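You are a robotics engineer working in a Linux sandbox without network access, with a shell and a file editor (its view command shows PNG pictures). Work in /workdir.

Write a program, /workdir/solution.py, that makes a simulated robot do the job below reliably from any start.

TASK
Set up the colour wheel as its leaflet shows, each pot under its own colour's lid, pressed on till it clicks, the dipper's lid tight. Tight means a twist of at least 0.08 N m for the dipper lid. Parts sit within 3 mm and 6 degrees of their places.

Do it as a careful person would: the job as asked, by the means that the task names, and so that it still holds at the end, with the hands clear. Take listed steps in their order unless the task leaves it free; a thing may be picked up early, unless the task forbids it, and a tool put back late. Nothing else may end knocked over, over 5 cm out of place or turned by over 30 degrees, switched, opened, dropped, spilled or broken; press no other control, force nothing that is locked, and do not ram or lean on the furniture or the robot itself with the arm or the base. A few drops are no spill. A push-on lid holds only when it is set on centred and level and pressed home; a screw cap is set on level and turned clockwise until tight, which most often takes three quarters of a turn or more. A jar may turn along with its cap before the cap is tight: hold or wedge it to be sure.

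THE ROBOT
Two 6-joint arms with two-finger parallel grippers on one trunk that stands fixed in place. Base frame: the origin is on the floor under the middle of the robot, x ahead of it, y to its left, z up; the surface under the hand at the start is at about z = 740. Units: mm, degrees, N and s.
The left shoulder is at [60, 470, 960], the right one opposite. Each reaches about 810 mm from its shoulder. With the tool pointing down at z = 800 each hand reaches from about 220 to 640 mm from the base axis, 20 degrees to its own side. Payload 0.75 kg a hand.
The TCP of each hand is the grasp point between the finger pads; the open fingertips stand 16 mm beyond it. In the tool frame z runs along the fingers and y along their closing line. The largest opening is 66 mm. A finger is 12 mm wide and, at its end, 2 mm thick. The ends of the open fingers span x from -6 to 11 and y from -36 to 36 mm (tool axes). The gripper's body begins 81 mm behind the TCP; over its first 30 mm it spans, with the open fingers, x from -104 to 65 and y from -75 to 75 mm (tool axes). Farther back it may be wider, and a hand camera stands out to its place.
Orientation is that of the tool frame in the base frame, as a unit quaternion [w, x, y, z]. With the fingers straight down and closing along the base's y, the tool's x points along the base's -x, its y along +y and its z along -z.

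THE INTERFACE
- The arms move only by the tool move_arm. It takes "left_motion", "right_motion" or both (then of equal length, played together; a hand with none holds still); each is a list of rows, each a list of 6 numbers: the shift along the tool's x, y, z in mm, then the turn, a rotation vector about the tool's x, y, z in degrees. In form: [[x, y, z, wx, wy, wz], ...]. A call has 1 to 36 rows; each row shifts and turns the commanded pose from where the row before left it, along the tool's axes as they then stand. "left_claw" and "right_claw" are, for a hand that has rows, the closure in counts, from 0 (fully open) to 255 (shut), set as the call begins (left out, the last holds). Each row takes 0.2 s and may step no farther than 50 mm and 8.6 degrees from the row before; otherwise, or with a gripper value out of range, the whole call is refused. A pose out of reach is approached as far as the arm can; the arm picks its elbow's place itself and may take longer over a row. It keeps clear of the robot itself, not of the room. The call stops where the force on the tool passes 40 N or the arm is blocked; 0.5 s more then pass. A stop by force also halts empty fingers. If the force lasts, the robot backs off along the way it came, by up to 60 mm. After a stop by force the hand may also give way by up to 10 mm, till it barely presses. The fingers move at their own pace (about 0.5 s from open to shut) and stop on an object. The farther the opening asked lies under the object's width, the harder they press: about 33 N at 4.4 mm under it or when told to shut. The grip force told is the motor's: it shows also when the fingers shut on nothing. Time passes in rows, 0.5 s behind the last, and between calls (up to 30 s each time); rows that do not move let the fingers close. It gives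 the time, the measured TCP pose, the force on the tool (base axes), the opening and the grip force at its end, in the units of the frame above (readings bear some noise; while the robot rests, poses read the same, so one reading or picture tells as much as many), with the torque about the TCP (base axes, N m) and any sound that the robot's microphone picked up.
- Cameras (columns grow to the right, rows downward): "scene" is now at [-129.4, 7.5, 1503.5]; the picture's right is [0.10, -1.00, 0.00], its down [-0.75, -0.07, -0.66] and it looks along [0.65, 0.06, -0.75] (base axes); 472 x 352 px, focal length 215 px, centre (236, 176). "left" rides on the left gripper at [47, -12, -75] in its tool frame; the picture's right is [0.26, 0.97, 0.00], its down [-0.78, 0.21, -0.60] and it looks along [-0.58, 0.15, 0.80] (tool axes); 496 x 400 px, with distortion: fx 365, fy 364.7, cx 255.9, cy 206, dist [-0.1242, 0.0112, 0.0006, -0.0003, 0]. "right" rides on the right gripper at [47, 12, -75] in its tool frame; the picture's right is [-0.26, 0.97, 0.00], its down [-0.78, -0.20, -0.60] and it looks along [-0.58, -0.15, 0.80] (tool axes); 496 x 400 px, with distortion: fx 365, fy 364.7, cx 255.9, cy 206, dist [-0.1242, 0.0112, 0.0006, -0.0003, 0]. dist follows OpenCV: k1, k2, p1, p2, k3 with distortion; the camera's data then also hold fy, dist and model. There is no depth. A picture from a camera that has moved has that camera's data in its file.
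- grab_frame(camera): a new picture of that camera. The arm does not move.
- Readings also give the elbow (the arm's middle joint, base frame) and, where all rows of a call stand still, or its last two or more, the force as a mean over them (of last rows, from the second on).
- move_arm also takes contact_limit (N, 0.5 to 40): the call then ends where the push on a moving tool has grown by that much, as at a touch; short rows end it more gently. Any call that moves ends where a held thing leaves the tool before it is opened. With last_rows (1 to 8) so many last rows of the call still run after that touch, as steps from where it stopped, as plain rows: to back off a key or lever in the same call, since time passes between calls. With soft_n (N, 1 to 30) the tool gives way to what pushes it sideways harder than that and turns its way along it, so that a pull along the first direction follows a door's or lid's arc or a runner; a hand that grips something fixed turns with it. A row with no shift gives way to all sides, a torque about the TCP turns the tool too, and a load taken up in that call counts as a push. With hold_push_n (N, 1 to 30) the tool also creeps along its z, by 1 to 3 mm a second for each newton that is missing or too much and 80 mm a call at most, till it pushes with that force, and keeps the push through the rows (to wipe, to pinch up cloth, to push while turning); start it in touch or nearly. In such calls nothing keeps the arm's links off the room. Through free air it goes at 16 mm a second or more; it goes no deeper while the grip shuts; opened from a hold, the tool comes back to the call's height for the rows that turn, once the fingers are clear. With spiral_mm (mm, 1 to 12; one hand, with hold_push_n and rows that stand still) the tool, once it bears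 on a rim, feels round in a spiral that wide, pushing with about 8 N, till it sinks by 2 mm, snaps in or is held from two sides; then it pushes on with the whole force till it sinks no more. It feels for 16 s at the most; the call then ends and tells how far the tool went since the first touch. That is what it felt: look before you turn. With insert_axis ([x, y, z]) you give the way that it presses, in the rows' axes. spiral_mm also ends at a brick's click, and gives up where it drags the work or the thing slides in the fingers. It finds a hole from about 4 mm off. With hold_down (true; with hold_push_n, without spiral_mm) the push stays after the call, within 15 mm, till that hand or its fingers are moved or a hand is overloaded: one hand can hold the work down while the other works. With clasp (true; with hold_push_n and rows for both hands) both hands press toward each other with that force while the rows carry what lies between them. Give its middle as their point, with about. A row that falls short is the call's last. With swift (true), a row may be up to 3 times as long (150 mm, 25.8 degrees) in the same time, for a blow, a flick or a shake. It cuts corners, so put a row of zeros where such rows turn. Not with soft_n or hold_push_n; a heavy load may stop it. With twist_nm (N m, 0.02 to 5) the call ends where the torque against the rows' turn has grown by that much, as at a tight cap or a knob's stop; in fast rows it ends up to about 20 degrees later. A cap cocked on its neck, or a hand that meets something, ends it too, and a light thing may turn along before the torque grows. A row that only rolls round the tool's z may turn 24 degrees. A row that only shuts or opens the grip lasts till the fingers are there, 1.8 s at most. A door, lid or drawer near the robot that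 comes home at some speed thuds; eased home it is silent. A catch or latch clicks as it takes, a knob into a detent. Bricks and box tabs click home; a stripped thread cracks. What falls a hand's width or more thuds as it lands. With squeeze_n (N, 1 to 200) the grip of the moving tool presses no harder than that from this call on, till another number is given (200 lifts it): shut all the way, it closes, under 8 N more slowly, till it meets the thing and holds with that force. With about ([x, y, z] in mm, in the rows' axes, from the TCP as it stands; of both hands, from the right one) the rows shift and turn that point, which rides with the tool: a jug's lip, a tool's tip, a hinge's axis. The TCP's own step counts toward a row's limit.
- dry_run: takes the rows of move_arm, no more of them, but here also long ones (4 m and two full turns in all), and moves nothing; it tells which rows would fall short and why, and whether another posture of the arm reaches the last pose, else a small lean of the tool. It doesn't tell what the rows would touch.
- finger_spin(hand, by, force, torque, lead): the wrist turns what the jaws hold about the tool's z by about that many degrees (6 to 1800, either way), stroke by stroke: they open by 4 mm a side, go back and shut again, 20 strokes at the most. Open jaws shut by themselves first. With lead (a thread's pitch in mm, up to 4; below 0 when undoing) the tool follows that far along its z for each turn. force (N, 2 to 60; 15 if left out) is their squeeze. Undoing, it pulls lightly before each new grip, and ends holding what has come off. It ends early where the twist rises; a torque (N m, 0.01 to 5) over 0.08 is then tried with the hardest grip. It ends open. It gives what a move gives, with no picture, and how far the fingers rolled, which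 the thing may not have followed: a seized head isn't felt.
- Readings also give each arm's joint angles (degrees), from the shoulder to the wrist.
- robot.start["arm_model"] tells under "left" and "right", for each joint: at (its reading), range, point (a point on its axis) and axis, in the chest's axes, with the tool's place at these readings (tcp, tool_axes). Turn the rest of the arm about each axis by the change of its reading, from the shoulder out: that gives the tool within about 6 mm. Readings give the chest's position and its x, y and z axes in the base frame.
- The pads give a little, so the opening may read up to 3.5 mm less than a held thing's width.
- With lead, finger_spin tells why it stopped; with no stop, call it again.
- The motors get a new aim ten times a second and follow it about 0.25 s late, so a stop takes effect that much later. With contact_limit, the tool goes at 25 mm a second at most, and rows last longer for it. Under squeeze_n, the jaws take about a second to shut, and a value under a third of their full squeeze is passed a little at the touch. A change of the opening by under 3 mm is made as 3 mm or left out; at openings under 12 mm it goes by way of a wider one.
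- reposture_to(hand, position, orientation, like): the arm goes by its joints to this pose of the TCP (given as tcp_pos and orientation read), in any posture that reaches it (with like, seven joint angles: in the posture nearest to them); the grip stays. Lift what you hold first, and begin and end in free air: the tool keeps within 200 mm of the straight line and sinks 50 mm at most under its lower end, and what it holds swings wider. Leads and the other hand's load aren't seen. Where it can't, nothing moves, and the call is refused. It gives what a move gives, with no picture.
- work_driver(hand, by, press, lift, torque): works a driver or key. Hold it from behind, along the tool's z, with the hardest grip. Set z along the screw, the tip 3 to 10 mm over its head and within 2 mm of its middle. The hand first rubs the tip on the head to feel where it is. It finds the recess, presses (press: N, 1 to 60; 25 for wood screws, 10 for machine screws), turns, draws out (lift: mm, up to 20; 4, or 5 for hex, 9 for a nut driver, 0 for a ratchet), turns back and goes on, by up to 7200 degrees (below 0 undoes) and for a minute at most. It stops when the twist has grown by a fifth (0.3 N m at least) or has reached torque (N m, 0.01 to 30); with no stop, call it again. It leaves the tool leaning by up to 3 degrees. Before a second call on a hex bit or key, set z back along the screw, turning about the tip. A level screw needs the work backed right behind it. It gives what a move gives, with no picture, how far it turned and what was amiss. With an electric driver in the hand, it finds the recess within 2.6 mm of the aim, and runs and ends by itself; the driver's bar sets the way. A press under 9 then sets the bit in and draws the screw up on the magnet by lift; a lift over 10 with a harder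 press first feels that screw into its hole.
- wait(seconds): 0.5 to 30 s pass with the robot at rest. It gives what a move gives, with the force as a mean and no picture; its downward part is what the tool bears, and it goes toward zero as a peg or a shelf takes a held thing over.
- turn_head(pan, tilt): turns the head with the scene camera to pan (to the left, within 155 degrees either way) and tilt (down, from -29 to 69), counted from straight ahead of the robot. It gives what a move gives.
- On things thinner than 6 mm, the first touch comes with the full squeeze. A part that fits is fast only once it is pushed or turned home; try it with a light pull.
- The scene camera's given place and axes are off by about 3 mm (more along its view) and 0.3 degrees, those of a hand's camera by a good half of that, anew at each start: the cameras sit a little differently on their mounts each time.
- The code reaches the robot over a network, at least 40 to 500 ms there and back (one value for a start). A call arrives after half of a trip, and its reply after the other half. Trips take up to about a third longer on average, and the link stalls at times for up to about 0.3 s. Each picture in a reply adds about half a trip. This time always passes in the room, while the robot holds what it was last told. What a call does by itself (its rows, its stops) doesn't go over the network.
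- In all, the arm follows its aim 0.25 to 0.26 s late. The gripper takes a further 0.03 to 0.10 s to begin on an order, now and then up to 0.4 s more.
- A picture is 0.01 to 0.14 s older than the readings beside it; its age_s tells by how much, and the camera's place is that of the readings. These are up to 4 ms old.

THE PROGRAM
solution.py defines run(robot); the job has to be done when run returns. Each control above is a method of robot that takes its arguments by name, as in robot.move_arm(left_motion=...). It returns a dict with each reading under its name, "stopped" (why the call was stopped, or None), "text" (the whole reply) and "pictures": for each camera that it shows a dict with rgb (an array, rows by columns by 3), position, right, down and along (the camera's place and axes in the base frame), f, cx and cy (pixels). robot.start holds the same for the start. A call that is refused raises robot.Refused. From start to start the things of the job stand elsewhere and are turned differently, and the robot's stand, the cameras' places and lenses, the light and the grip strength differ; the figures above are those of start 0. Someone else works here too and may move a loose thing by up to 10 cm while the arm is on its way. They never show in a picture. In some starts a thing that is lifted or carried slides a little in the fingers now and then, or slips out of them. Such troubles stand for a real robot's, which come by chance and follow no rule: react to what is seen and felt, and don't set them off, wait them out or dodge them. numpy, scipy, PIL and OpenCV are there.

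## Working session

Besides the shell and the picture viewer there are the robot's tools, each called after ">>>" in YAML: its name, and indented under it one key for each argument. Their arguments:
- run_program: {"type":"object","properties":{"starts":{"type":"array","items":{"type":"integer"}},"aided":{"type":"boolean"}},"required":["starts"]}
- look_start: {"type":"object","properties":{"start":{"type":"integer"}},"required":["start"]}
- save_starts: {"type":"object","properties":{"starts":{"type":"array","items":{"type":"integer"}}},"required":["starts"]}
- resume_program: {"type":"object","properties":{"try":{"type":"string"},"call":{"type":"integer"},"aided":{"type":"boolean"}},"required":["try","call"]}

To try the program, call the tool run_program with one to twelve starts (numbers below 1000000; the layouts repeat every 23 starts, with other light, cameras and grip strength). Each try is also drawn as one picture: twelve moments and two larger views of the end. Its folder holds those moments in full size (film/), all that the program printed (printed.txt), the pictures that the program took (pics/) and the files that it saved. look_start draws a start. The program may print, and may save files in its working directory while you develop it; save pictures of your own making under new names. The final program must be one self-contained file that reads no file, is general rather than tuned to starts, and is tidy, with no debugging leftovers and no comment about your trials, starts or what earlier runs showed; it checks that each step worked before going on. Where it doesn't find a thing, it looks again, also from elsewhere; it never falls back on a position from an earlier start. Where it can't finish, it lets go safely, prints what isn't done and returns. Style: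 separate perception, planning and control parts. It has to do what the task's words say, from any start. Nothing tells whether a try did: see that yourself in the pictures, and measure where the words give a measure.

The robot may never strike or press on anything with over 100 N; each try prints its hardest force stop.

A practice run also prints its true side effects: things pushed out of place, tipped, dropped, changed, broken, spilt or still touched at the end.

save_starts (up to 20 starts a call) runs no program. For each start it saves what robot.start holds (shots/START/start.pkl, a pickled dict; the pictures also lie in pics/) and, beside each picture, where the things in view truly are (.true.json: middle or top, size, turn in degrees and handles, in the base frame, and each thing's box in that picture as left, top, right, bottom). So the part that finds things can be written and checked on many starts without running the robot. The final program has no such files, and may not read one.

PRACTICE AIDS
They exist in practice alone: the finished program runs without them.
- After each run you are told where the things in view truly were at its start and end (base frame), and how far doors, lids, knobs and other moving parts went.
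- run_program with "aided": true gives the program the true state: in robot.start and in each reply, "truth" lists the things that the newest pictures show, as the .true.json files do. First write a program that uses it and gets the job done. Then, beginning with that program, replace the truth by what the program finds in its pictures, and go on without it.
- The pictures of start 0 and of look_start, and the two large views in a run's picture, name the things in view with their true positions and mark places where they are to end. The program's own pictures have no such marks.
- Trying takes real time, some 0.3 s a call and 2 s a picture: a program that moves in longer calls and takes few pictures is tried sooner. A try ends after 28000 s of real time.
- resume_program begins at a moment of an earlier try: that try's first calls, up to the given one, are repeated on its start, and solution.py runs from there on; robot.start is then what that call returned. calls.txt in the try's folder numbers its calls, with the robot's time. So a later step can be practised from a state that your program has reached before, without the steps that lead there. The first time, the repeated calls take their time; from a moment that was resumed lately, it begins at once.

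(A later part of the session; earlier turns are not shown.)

```bash
cd /workdir; cut -c1-190 runs/016_start2/trace.txt | head -215
```

```text
   6  > calibrate_both 
  48   wheel True [-14.8   1.4  -0.2] 0.1
  48   < find_wheel L = [501.5  53.1 768.9]<0.1@-43
  48  < calibrate_both = None
  48  > survey 
  80  < survey = None
  80  > install dipper
  80   > carry dipper
  84    < recognise dipper [528.7 412.8 801.5]<0.0@37 = [530.  412.3 801.5]<0.0@31 ([533.0, 412.0, 777.0], 0, 28.0)
  84    < locate dipper = None
  86    < recognise dipper [530.  412.3 801.5]<0.0@31 = [528.4 412.  801.5]<0.0@111 ([533.0, 412.0, 777.0], 0, 28.0)
  88    < recognise dipper [530.  412.3 801.5]<0.0@31 = [528.3 412.7 801.5]<0.0@52 ([533.0, 412.0, 777.0], 0, 28.0)
  90    < recognise dipper [530.  412.3 801.5]<0.0@31 = [528.  412.6 801.4]<0.0@39 ([533.0, 412.0, 777.0], 0, 28.0)
  90    < orient_dipper  = 0.50
  90    < locate_foot  = True
  90    plan dipper [528.  412.6 801.4]<0.0@0 Move(0.1 L lean 16 goal None)
  92    < recognise dipper [528.  412.6 801.4]<0.0@0 = [528.5 412.7 801.6]<0.1@177 ([533.0, 412.0, 777.0], 0, 28.0)
  93    < settle L [529.2 412.7 798.8]<163.9@-2 [ 3.2  0.  16.5] = [-0.1  0.5 -0.7]
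  94    < pick L dipper [ 0.6 -0.3 -2.8]<164.0@-30 = [ 1.1  0.  -2.8]<163.9@180
  94    > seat L dipper [ 1.1  0.  -2.8]<163.9@180
  98     < recognise dipper [510.7  55.9 849.7]<0.9@-94 [3.  3.  3.  0.1 0.1 0. ] = [511.1  55.6 849.2]<0.8@-149 ([514.0, 57.0, 825.0], 1, -30.0)
  98     < hover L dipper [ 1.1  0.  -2.8]<163.9@180 [508.2  57.6 805.1]<163.9@-59 = ( [ 0.8  0.2 -2.2]<164.6@-179)
  98     wheel True [-0.1 -0.4 -0.6] 0.0
  98     < check_seat None = True
 102     < settle L [507.6  57.4 818.5]<164.7@-60 [13.9  0.5 45.5] = [-0.3 -0.3  0.2]
 103     < lower L dipper [ 0.8  0.2 -2.2]<164.6@-179 [507.6  57.4 805. ]<164.7@-60 13.50 = 2.56
 105    < seat = True
 105   < carry = L
 106   wheel True [ 0.4 -0.3  0.1] -0.2
 106   < recognise dipper [507.5  58.5 806.1]<0.0@-16 [3.  3.  3.  0.1 0.1 0. ] = [507.5  59.  805.7]<0.7@92 ([510.0, 60.0, 782.0], 0, -30.0)
 106   < recognise dipper [507.5  58.5 806.1]<0.0@-16 [3.  3.  0.5 0.  0.  0. ] = [507.4  59.1 806. ]<0.4@71 ([510.0, 60.0, 782.0], 0, -30.0)
 106   < inspect L dipper = True
 106  < install = None
 106  > install dipper lid
 106   > carry dipper lid
 110    < recognise dipper lid [ 656.1 -176.3  764. ]<1.6@26 = [ 657.1 -176.9  764. ]<1.6@26
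 110    < locate dipper lid = None
 110    plan dipper lid [ 657.1 -176.9  764. ]<1.6@26 Move(2.6 R lean 35 goal None)
 113    < recognise dipper lid [ 657.1 -176.9  764. ]<1.6@26 = [ 656.7 -177.1  763.9]<1.6@26
 117    < settle R [ 652.3 -178.7  774.2]<146.6@20 [ 3.2  0.  16.5] = [1.  0.6 2.2]
 118    < pick R dipper lid [-4.7 -1.7 10.2]<145.0@20 = [-0.4  0.  10.4]<145.8@180
 118    > seat R dipper lid [-0.4  0.  10.4]<145.8@180
 121     < recognise dipper lid [502.1  51.7 856.3]<0.4@123 [3.  3.  3.  0.1 0.1 0. ] = [502.7  52.1 855.2]<1.5@-143
 121     < hover R dipper lid [-0.4  0.  10.4]<145.8@180 [503.5  54.4 822.2]<145.8@50 = ( [-0.3 -0.3 11.7]<147.4@-180)
 121     wheel True [0.6 0.4 0.1] 0.2
 121     < recognise dipper [507.9  59.5 806.1]<0.3@81 [3.  3.  0.5 0.  0.  0. ] = [508.1  58.7 806.1]<0.2@51 ([510.0, 60.0, 782.0], 0, -30.0)
 121     < check_seat dipper = True
 124     < settle R [503.7  53.8 830.3]<147.4@50 [ 6.2 -0.3 21.8] = [-0.5  0.4  1.2]
 125     < lower R dipper lid [-0.3 -0.3 11.7]<147.4@-180 [503.7  53.8 823.5]<147.4@50 6.80 = 1.18
 127    < seat = True
 127   < carry = R
 128   wheel True [ 0.1 -0.   0. ] -0.1
 128   < recognise dipper lid [508.2  58.7 814.8]<0.0@-119 [3.  3.  3.  0.1 0.1 0. ] = [508.6  59.5 814.1]<0.4@169
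 128   < recognise dipper lid [508.2  58.7 814.8]<0.0@-119 [3.  3.  0.5 0.  0.  0. ] = [508.1  59.1 814.7]<0.4@92
 128   < inspect R dipper lid = True
 128   > screw 
 136    < settle L [507.7  59.1 825.2]<164.0@2 [ 3.2  0.  16.5] = [-1.   0.4 -0.6]
 140    < stroke L = False
 141    < settle L [507.7  59.1 824.5]<164.0@2 [ 3.2  0.  16.5] = [-0.   0.5 -1. ]
 145    < stroke L = False
 146    < settle L [507.7  59.1 823.8]<164.0@2 [ 3.2  0.  16.5] = [ 1.  -0.1  0.3]
 150    < stroke L = False
 152    wheel True [-0.8 -1.1 -0.2] -0.1
 152    < recognise dipper lid [508.1  59.1 814.7]<0.4@92 [2.  2.  3.  0.1 0.1 0. ] = [507.3  58.6 813.4]<1.4@-76
 156    < settle L [506.9  58.6 824. ]<164.0@2 [ 3.2  0.  16.5] = [-0.8  0.2 -0.5]
 160    < stroke L = False
 161    < settle L [506.9  58.6 823.3]<164.0@2 [ 3.2  0.  16.5] = [ 0.1 -0.1 -0. ]
 165    < stroke L = False
 166    < settle L [506.9  58.6 822.6]<164.0@2 [ 3.2  0.  16.5] = [ 0.3 -0.4  0.1]
 168    !! left stopped in row 18 (left hand): the torque grew by the amount asked; the commanded pose is now the measured one None [507.2  57.8 820.8] [1.3, -1.4, 3.8] [0.05, 0.11, 0.0] 47.
 170    < stroke L = True
 172    wheel True [0.3 0.2 0. ] -0.1
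 172    < recognise dipper lid [507.3  58.6 813.4]<1.4@-76 [2.  2.  3.  0.1 0.1 0. ] = [507.2  59.  811.2]<1.7@-77
 172   < screw = True
 172  < install = None
 172  > install pink pot
 172   > carry pink pot
 174    < recognise pink pot [654.5 160.3 785.9]<0.0@-14 = [653.6 159.1 785.9]<0.1@-15 ([657.0, 160.0, 769.0], 0, -76.0)
 174    < locate pink pot = None
 174    plan pink pot [653.6 159.1 785.9]<0.1@-15 Move(1.4 L lean 27 goal None)
 177    < recognise pink pot [653.6 159.1 785.9]<0.1@-15 = [653.5 160.6 786.2]<0.0@112 ([657.0, 160.0, 769.0], 0, -76.0)
 179    < settle L [652.5 161.2 789.1]<153.0@-30 [ 3.2  0.  16.5] = [ 0.7 -0.4  1.3]
 180    < pick L pink pot [-1.   0.6  2.9]<153.0@-30 = [-0.1  0.   2.3]<153.0@-179
 180    > seat L pink pot [-0.1  0.   2.3]<153.0@-179
 184     < recognise pink pot [458.3  10.2 833.5]<0.7@-162 [3.  3.  3.  0.1 0.1 0. ] = [458.3  10.4 834.6]<1.4@138 ([461.0, 10.0, 816.0], 0, -85.0)
 184     < hover L pink pot [-0.1  0.   2.3]<153.0@-179 [459.   10.4 793.4]<153.0@-40 = ( [-0.6  0.2  1.3]<154.1@179)
 184     wheel False [0. 0. 0.] 0.0
 184     < check_seat None = False
 184     > set_down L pink pot [-0.6  0.2  1.3]<154.1@179 [342.6  19.5 774. ]<0.0@0
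 188      < recognise pink pot [343.9  20.9 817.2]<0.4@168 [3.  3.  3.  0.1 0.1 0. ] = [343.9  20.8 817.2]<0.7@-154 ([348.0, 22.0, 800.0], 1, -136.0)
 188      < hover L pink pot [-0.6  0.2  1.3]<154.1@179 [342.4  20.6 775.4]<154.1@-89 = ( [-0.7  0.1  1.3]<153.7@180)
 194      < settle L [342.5  20.7 783.4]<153.7@-90 [14.4 -0.  31.8] = [-0.2  0.6 -0.7]
 195      < lower L pink pot [-0.7  0.1  1.3]<153.7@180 [342.5  20.7 775.4]<153.7@-90 8.00 = -0.27
 197     < set_down = None
 200     wheel True [0.3 0.2 0.6] 0.1
 200     < find_wheel L = [508.   58.2 769.1]<0.1@-36
 200    < seat = False
 200   < carry = None
 200   > carry pink pot
 202    < recognise pink pot [343.8  20.2 774. ]<0.0@0 = [344.   18.4 773.9]<0.0@-30 ([347.0, 21.0, 757.0], 0, -135.0)
 202    < locate pink pot = None
 202    plan pink pot [344.   18.4 773.9]<0.0@-30 Move(0.0 L lean 16 goal None)
 205    < recognise pink pot [344.   18.4 773.9]<0.0@-30 = [343.6  19.3 774.2]<0.1@120 ([347.0, 21.0, 757.0], 0, -135.0)
 206    < settle L [343.9  18.7 776.9]<163.9@-60 [ 3.2  0.  16.5] = [-1.1  0.2  0.3]
 207    < pick L pink pot [ 0.3 -0.6  2.7]<164.0@-60 = [2.9 0.  2. ]<163.9@180
 207    > seat L pink pot [2.9 0.  2. ]<163.9@180
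 211     < recognise pink pot [466.2   7.9 836.2]<0.2@-40 [3.  3.  3.  0.1 0.1 0. ] = [466.1   8.1 836.9]<1.8@-178 ([470.0, 9.0, 819.0], 0, -85.0)
 211     < hover L pink pot [2.9 0.  2. ]<163.9@180 [462.4   9.4 794.8]<164.0@-9 = ( [2.9 0.1 1.4]<165.9@-179)
 211     wheel True [-0.8  0.2 -0. ] 0.0
 211     < check_seat None = True
 215     < settle L [461.9   9.5 807.8]<165.9@-11 [11.2  0.2 34.4] = [-0.1 -0.5  0.6]
 216     < lower L pink pot [2.9 0.1 1.4]<165.9@-179 [461.9   9.5 794.3]<165.9@-11 13.50 = 2.26
 218    < seat = True
 218   < carry = L
 219   wheel True [ 0.1  0.7 -0. ] 0.1
 219   < recognise pink pot [459.7  10.6 791.1]<0.0@34 [3.  3.  3.  0.1 0.1 0. ] = [458.5  11.1 792.3]<0.7@149 ([462.0, 11.0, 774.0], 0, -83.0)
 219   < recognise pink pot [459.7  10.6 791.1]<0.0@34 [3.  3.  0.5 0.  0.  0. ] = [459.2  11.1 791.3]<0.9@172 ([462.0, 11.0, 774.0], 0, -83.0)
 219   < inspect L pink pot = True
 219  < install = None
 219  > install red pot
 219   > carry red pot
 221    < recognise red pot [443.2 205.8 785.9]<0.0@-79 = [442.4 206.  785.8]<0.0@21 ([446.0, 207.0, 769.0], 0, -98.0)
 221    < locate red pot = None
 221    plan red pot [442.4 206.  785.8]<0.0@21 Move(1.6 L lean 22 goal None)
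 224    < recognise red pot [442.4 206.  785.8]<0.0@21 = [442.4 205.6 786.1]<0.1@111 ([446.0, 207.0, 769.0], 0, -98.0)
 227    < settle L [442.3 205.9 788.9]<157.9@-70 [ 3.2  0.  16.5] = [-0.4  1.  -1.4]
 228    < pick L red pot [-0.1  0.3  2.8]<158.0@-70 = [3.6 0.  4.7]<157.0@-179
 228    > seat L red pot [3.6 0.  4.7]<157.0@-179
 232     < recognise red pot [509.6  -8.2 837.3]<0.3@-126 [3.  3.  3.  0.1 0.1 0. ] = [509.5  -7.7 838.4]<1.3@147 ([513.0, -7.0, 821.0], 0, -87.0)
 232     < hover L red pot [3.6 0.  4.7]<157.0@-179 [508.7 -10.2 797.8]<157.0@-60 = ( [3.7 0.1 3.5]<158.2@-178)
 232     wheel True [ 0.2 -1.2 -0.5] -0.2
 232     < check_seat None = True
 239     < settle L [509.  -12.  809.6]<158.4@-61 [16.3  0.5 35.1] = [-0.1  1.5 -0.1]
 240     < lower L red pot [3.7 0.1 3.5]<158.2@-178 [509.  -12.  796.1]<158.4@-61 13.50 = 9.05
 249     < wiggle L red pot [3.7 0.1 3.5]<158.2@-178 [509.  -12.  796.1]<158.4@-61 = 1.57
 251    < seat = True
 251   < carry = L
 252   wheel True [ 0.4 -0.3 -0.1] -0.1
 252   < recognise red pot [508.2 -10.4 790.4]<0.1@-26 [3.  3.  3.  0.1 0.1 0. ] = [507.4  -9.4 791.8]<0.1@-11 ([511.0, -9.0, 774.0], 0, -88.0)
 252   < recognise red pot [508.2 -10.4 790.4]<0.1@-26 [3.  3.  0.5 0.  0.  0. ] = [508.  -10.2 790.6]<0.6@120 ([511.0, -9.0, 774.0], 0, -88.0)
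 252   < inspect L red pot = True
 252  < install = None
 252  > install orange pot
 252   > carry orange pot
 254    < recognise orange pot [583.9 211.  785.9]<0.0@-16 = [583.5 210.9 785.9]<0.0@-12 ([587.0, 211.0, 769.0], 0, 103.0)
 254    < locate orange pot = None
 254    plan orange pot [583.5 210.9 785.9]<0.0@-12 Move(2.2 L lean 27 goal None)
 257    < recognise orange pot [583.5 210.9 785.9]<0.0@-12 = [584.  210.7 786.2]<0.0@130 ([587.0, 211.0, 769.0], 0, 103.0)
 260    < settle L [583.1 211.5 789.1]<153.0@-40 [ 3.2  0.  16.5] = [-0.5 -0.8  0.7]
 261    < pick L orange pot [-0.9  0.8  2.9]<153.0@-40 = [-0.2  0.   3.6]<153.0@-179
 261    > seat L orange pot [-0.2  0.   3.6]<153.0@-179
 265     < recognise orange pot [558.2  14.6 835.8]<0.5@-115 [3.  3.  3.  0.1 0.1 0. ] = [557.7  16.1 835.9]<0.4@134 ([560.0, 17.0, 819.0], 1, 84.0)
 265     < hover L orange pot [-0.2  0.   3.6]<153.0@-179 [555.3  11.3 794.5]<153.1@-61 = ( [1.2 0.3 2.8]<153.7@-180)
 265     wheel True [-0.1  0.4  0.5] -0.1
 265     < check_seat None = True
 271     < settle L [555.6  10.  808.5]<153.8@-60 [16.2  0.4 33.3] = [-0.2  0.4 -0.9]
 272     < lower L orange pot [1.2 0.3 2.8]<153.7@-180 [555.6  10.  795. ]<153.8@-60 13.50 = -0.05
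 274    < seat = True
 274   < carry = L
 275   wheel True [0.1 0.5 0. ] -0.2
 275   < recognise orange pot [555.9  10.3 791. ]<0.0@-2 [3.  3.  3.  0.1 0.1 0. ] = [555.3  10.9 791.8]<0.1@86 ([559.0, 11.0, 774.0], 0, 83.0)
 275   < recognise orange pot [555.9  10.3 791. ]<0.0@-2 [3.  3.  0.5 0.  0.  0. ] = [555.7  10.4 791.2]<0.5@120 ([559.0, 11.0, 774.0], 0, 83.0)
 275   < inspect L orange pot = True
 275  < install = None
 275  > install yellow pot
 275   > carry yellow pot
 278    < recognise yellow pot [498.3 275.6 786. ]<0.0@-21 = [497.7 275.3 785.9]<0.0@-10 ([501.0, 276.0, 769.0], 0, -90.0)
 278    < locate yellow pot = None
 278    plan yellow pot [497.7 275.3 785.9]<0.0@-10 Move(1.8 L lean 22 goal None)
 281    < recognise yellow pot [497.7 275.3 785.9]<0.0@-10 = [497.  276.1 786.2]<0.0@114 ([501.0, 276.0, 769.0], 0, -90.0)
 285    < settle L [496.8 276.4 789. ]<158.0@-60 [ 3.2  0.  16.5] = [0.6 0.3 1.3]
 286    < pick L yellow pot [-0.2  0.3  2.8]<158.0@-60 = [1.  0.  1.5]<157.4@-177
 286    > seat L yellow pot [1.  0.  1.5]<157.4@-177
 290     < recognise yellow pot [578.3  59.9 834.3]<0.6@-60 [3.  3.  3.  0.1 0.1 0. ] = [577.6  60.2 835. ]<0.8@174 ([582.0, 60.0, 817.0], 1, -60.0)
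 290     < hover L yellow pot [1.  0.  1.5]<157.4@-177 [576.2  58.2 793.8]<157.4@-32 = ( [ 1.4 -0.   0.6]<158.7@-177)
 290     wheel True [ 0.2 -0.7 -0.7] 0.3
 290     < check_seat None = True
 296     < settle L [577.1  57.6 806. ]<158.7@-32 [13.8  0.5 32.2] = [ 0.3 -0.5 -0.3]
 297     < lower L yellow pot [ 1.4 -0.   0.6]<158.7@-177 [577.1  57.6 792.5]<158.7@-32 13.50 = 11.24
 306     < wiggle L yellow pot [ 1.4 -0.   0.6]<158.7@-177 [577.1  57.6 792.5]<158.7@-32 = 4.57
 308    < seat = True
 308   < carry = L
 309   wheel True [ 1.1 -0.4  0.1] 0.8
 309   < recognise yellow pot [577.2  58.6 790.6]<0.0@-128 [3.  3.  3.  0.1 0.1 0. ] = [576.3  58.3 791.9]<0.5@101 ([580.0, 58.0, 774.0], 0, -60.0)
 309   < recognise yellow pot [577.2  58.6 790.6]<0.0@-128 [3.  3.  0.5 0.  0.  0. ] = [577.2  57.9 790.8]<0.9@146 ([580.0, 58.0, 774.0], 0, -60.0)
 309   < inspect L yellow pot = True
 309  < install = None
 309  > install green pot
 309   > carry green pot
 312    < recognise green pot [423.5 316.5 785.9]<0.0@-24 = [424.1 316.  785.9]<0.0@-10 ([427.0, 317.0, 769.0], 0, 145.0)
 312    < locate green pot = None
 312    plan green pot [424.1 316.  785.9]<0.0@-10 Move(0.6 L lean 16 goal None)
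 315    < recognise green pot [424.1 316.  785.9]<0.0@-10 = [423.1 316.7 786.1]<0.0@86 ([427.0, 317.0, 769.0], 0, 145.0)
 319    < settle L [423.4 316.1 788.8]<164.0@-60 [ 3.2  0.  16.5] = [ 1.3 -0.3  1.4]
 320    < pick L green pot [ 0.3 -0.6  2.7]<164.0@-60 = [-0.2  0.   1.5]<163.9@-176
 320    > seat L green pot [-0.2  0.   1.5]<163.9@-176
 324     < recognise green pot [560.3 103.3 834.6]<0.5@-71 [3.  3.  3.  0.1 0.1 0. ] = [559.8 103.8 834.7]<0.5@-147 ([564.0, 104.0, 818.0], 1, 157.0)
 324     < hover L green pot [-0.2  0.   1.5]<163.9@-176 [556.  106.8 793. ]<163.9@-52 = ( [ 0.5 -0.   1.2]<164.4@-175)
 324     wheel False [0. 0. 0.] 0.0
 324     < check_seat None = False
 324     > set_down L green pot [ 0.5 -0.   1.2]<164.4@-175 [342.6  19.5 774. ]<0.0@0
 328      < recognise green pot [350.6  15.9 817.5]<0.6@-164 [3.  3.  3.  0.1 0.1 0. ] = [350.4  16.  817.7]<0.2@-133 ([354.0, 17.0, 801.0], 1, 146.0)
 328      < hover L green pot [ 0.5 -0.   1.2]<164.4@-175 [342.7  19.4 775.8]<164.4@-65 = ( [ 0.6 -0.1  1. ]<164.2@-176)
 332      < settle L [342.8  19.3 783.6]<164.2@-63 [ 9.8  0.5 33.7] = [-0.1 -0.6  0.1]
 333      < lower L green pot [ 0.6 -0.1  1. ]<164.2@-176 [342.8  19.3 775.6]<164.2@-63 8.00 = -0.03
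 335     < set_down = None
 338     wheel True [-0.9  0.3  0.7] -1.2
 338     < find_wheel L = [508.3  57.7 769.2]<0.2@-51
 338    < seat = False
 338   < carry = None
 338   > carry green pot
 340    < recognise green pot [345.4  19.6 774. ]<0.0@0 = [345.9  18.6 774. ]<0.0@-17 ([349.0, 21.0, 757.0], 0, 146.0)
 340    < locate green pot = None
 340    plan green pot [345.9  18.6 774. ]<0.0@-17 Move(0.1 L lean 16 goal None)
 343    < recognise green pot [345.9  18.6 774. ]<0.0@-17 = [345.7  19.  774.2]<0.1@121 ([349.0, 21.0, 757.0], 0, 146.0)
```

```bash
cd /workdir && ls -la && wc -l src/*.py dev/*.py && cat dev/build.sh && ls runs
```

```text
total 132
drwxr-xr-x 10 agent agent  4096 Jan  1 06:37 .
drwxr-xr-x 22 root  root   4096 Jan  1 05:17 ..
drwxr-xr-x  2 agent agent  4096 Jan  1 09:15 __pycache__
drwxr-xr-x  3 agent agent  4096 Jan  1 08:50 dev
drwxr-xr-x  2 agent agent  4096 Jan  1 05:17 pics
drwxr-xr-x 34 agent agent  4096 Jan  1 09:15 runs
drwxr-xr-x 25 agent agent  4096 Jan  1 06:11 shots
-rw-r--r--  1 agent agent 93069 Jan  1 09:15 solution.py
drwxr-xr-x  2 agent agent  4096 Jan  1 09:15 src
drwxr-xr-x  3 agent agent  4096 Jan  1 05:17 start0
drwxr-xr-x  2 agent agent  4096 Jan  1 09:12 tmp
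   242 src/a_head.py
   379 src/b_view.py
   284 src/c_parts.py
   328 src/d_plan.py
   174 src/e_arm.py
   181 src/f_job.py
   272 src/g_work.py
    26 dev/cam.py
   128 dev/common.py
    66 dev/fit0.py
    93 dev/hook.py
    53 dev/kin.py
  1860 dev/lib.py
    22 dev/rec.py
    47 dev/x_c1.py
    47 dev/x_c2.py
    63 dev/x_c3.py
    38 dev/x_c4.py
    84 dev/x_cal.py
    34 dev/x_data.py
    33 dev/x_dims.py
    31 dev/x_id.py
  4485 total
#!/bin/bash
# build.sh [experiment.py ...]: joins the parts into dev/lib.py, and makes solution.py from it
cd /workdir; cat src/*.py > dev/lib.py
cp dev/lib.py solution.py
for f in "$@"; do cat dev/$f >> solution.py; done
python3 -m py_compile solution.py
003_start1
004_start0
005_start1
006_start10
006_start3
007_start0
008_start0
009_start0
010_start0
011_start0
012_start0
013_start0
014_start1
014_start10
014_start13
014_start20
014_start22
014_start7
014_start8
014_start9
015_start100
015_start101
015_start103
015_start105
015_start109
015_start112
015_start113
015_start114
015_start92
015_start99
016_start1
016_start2
```

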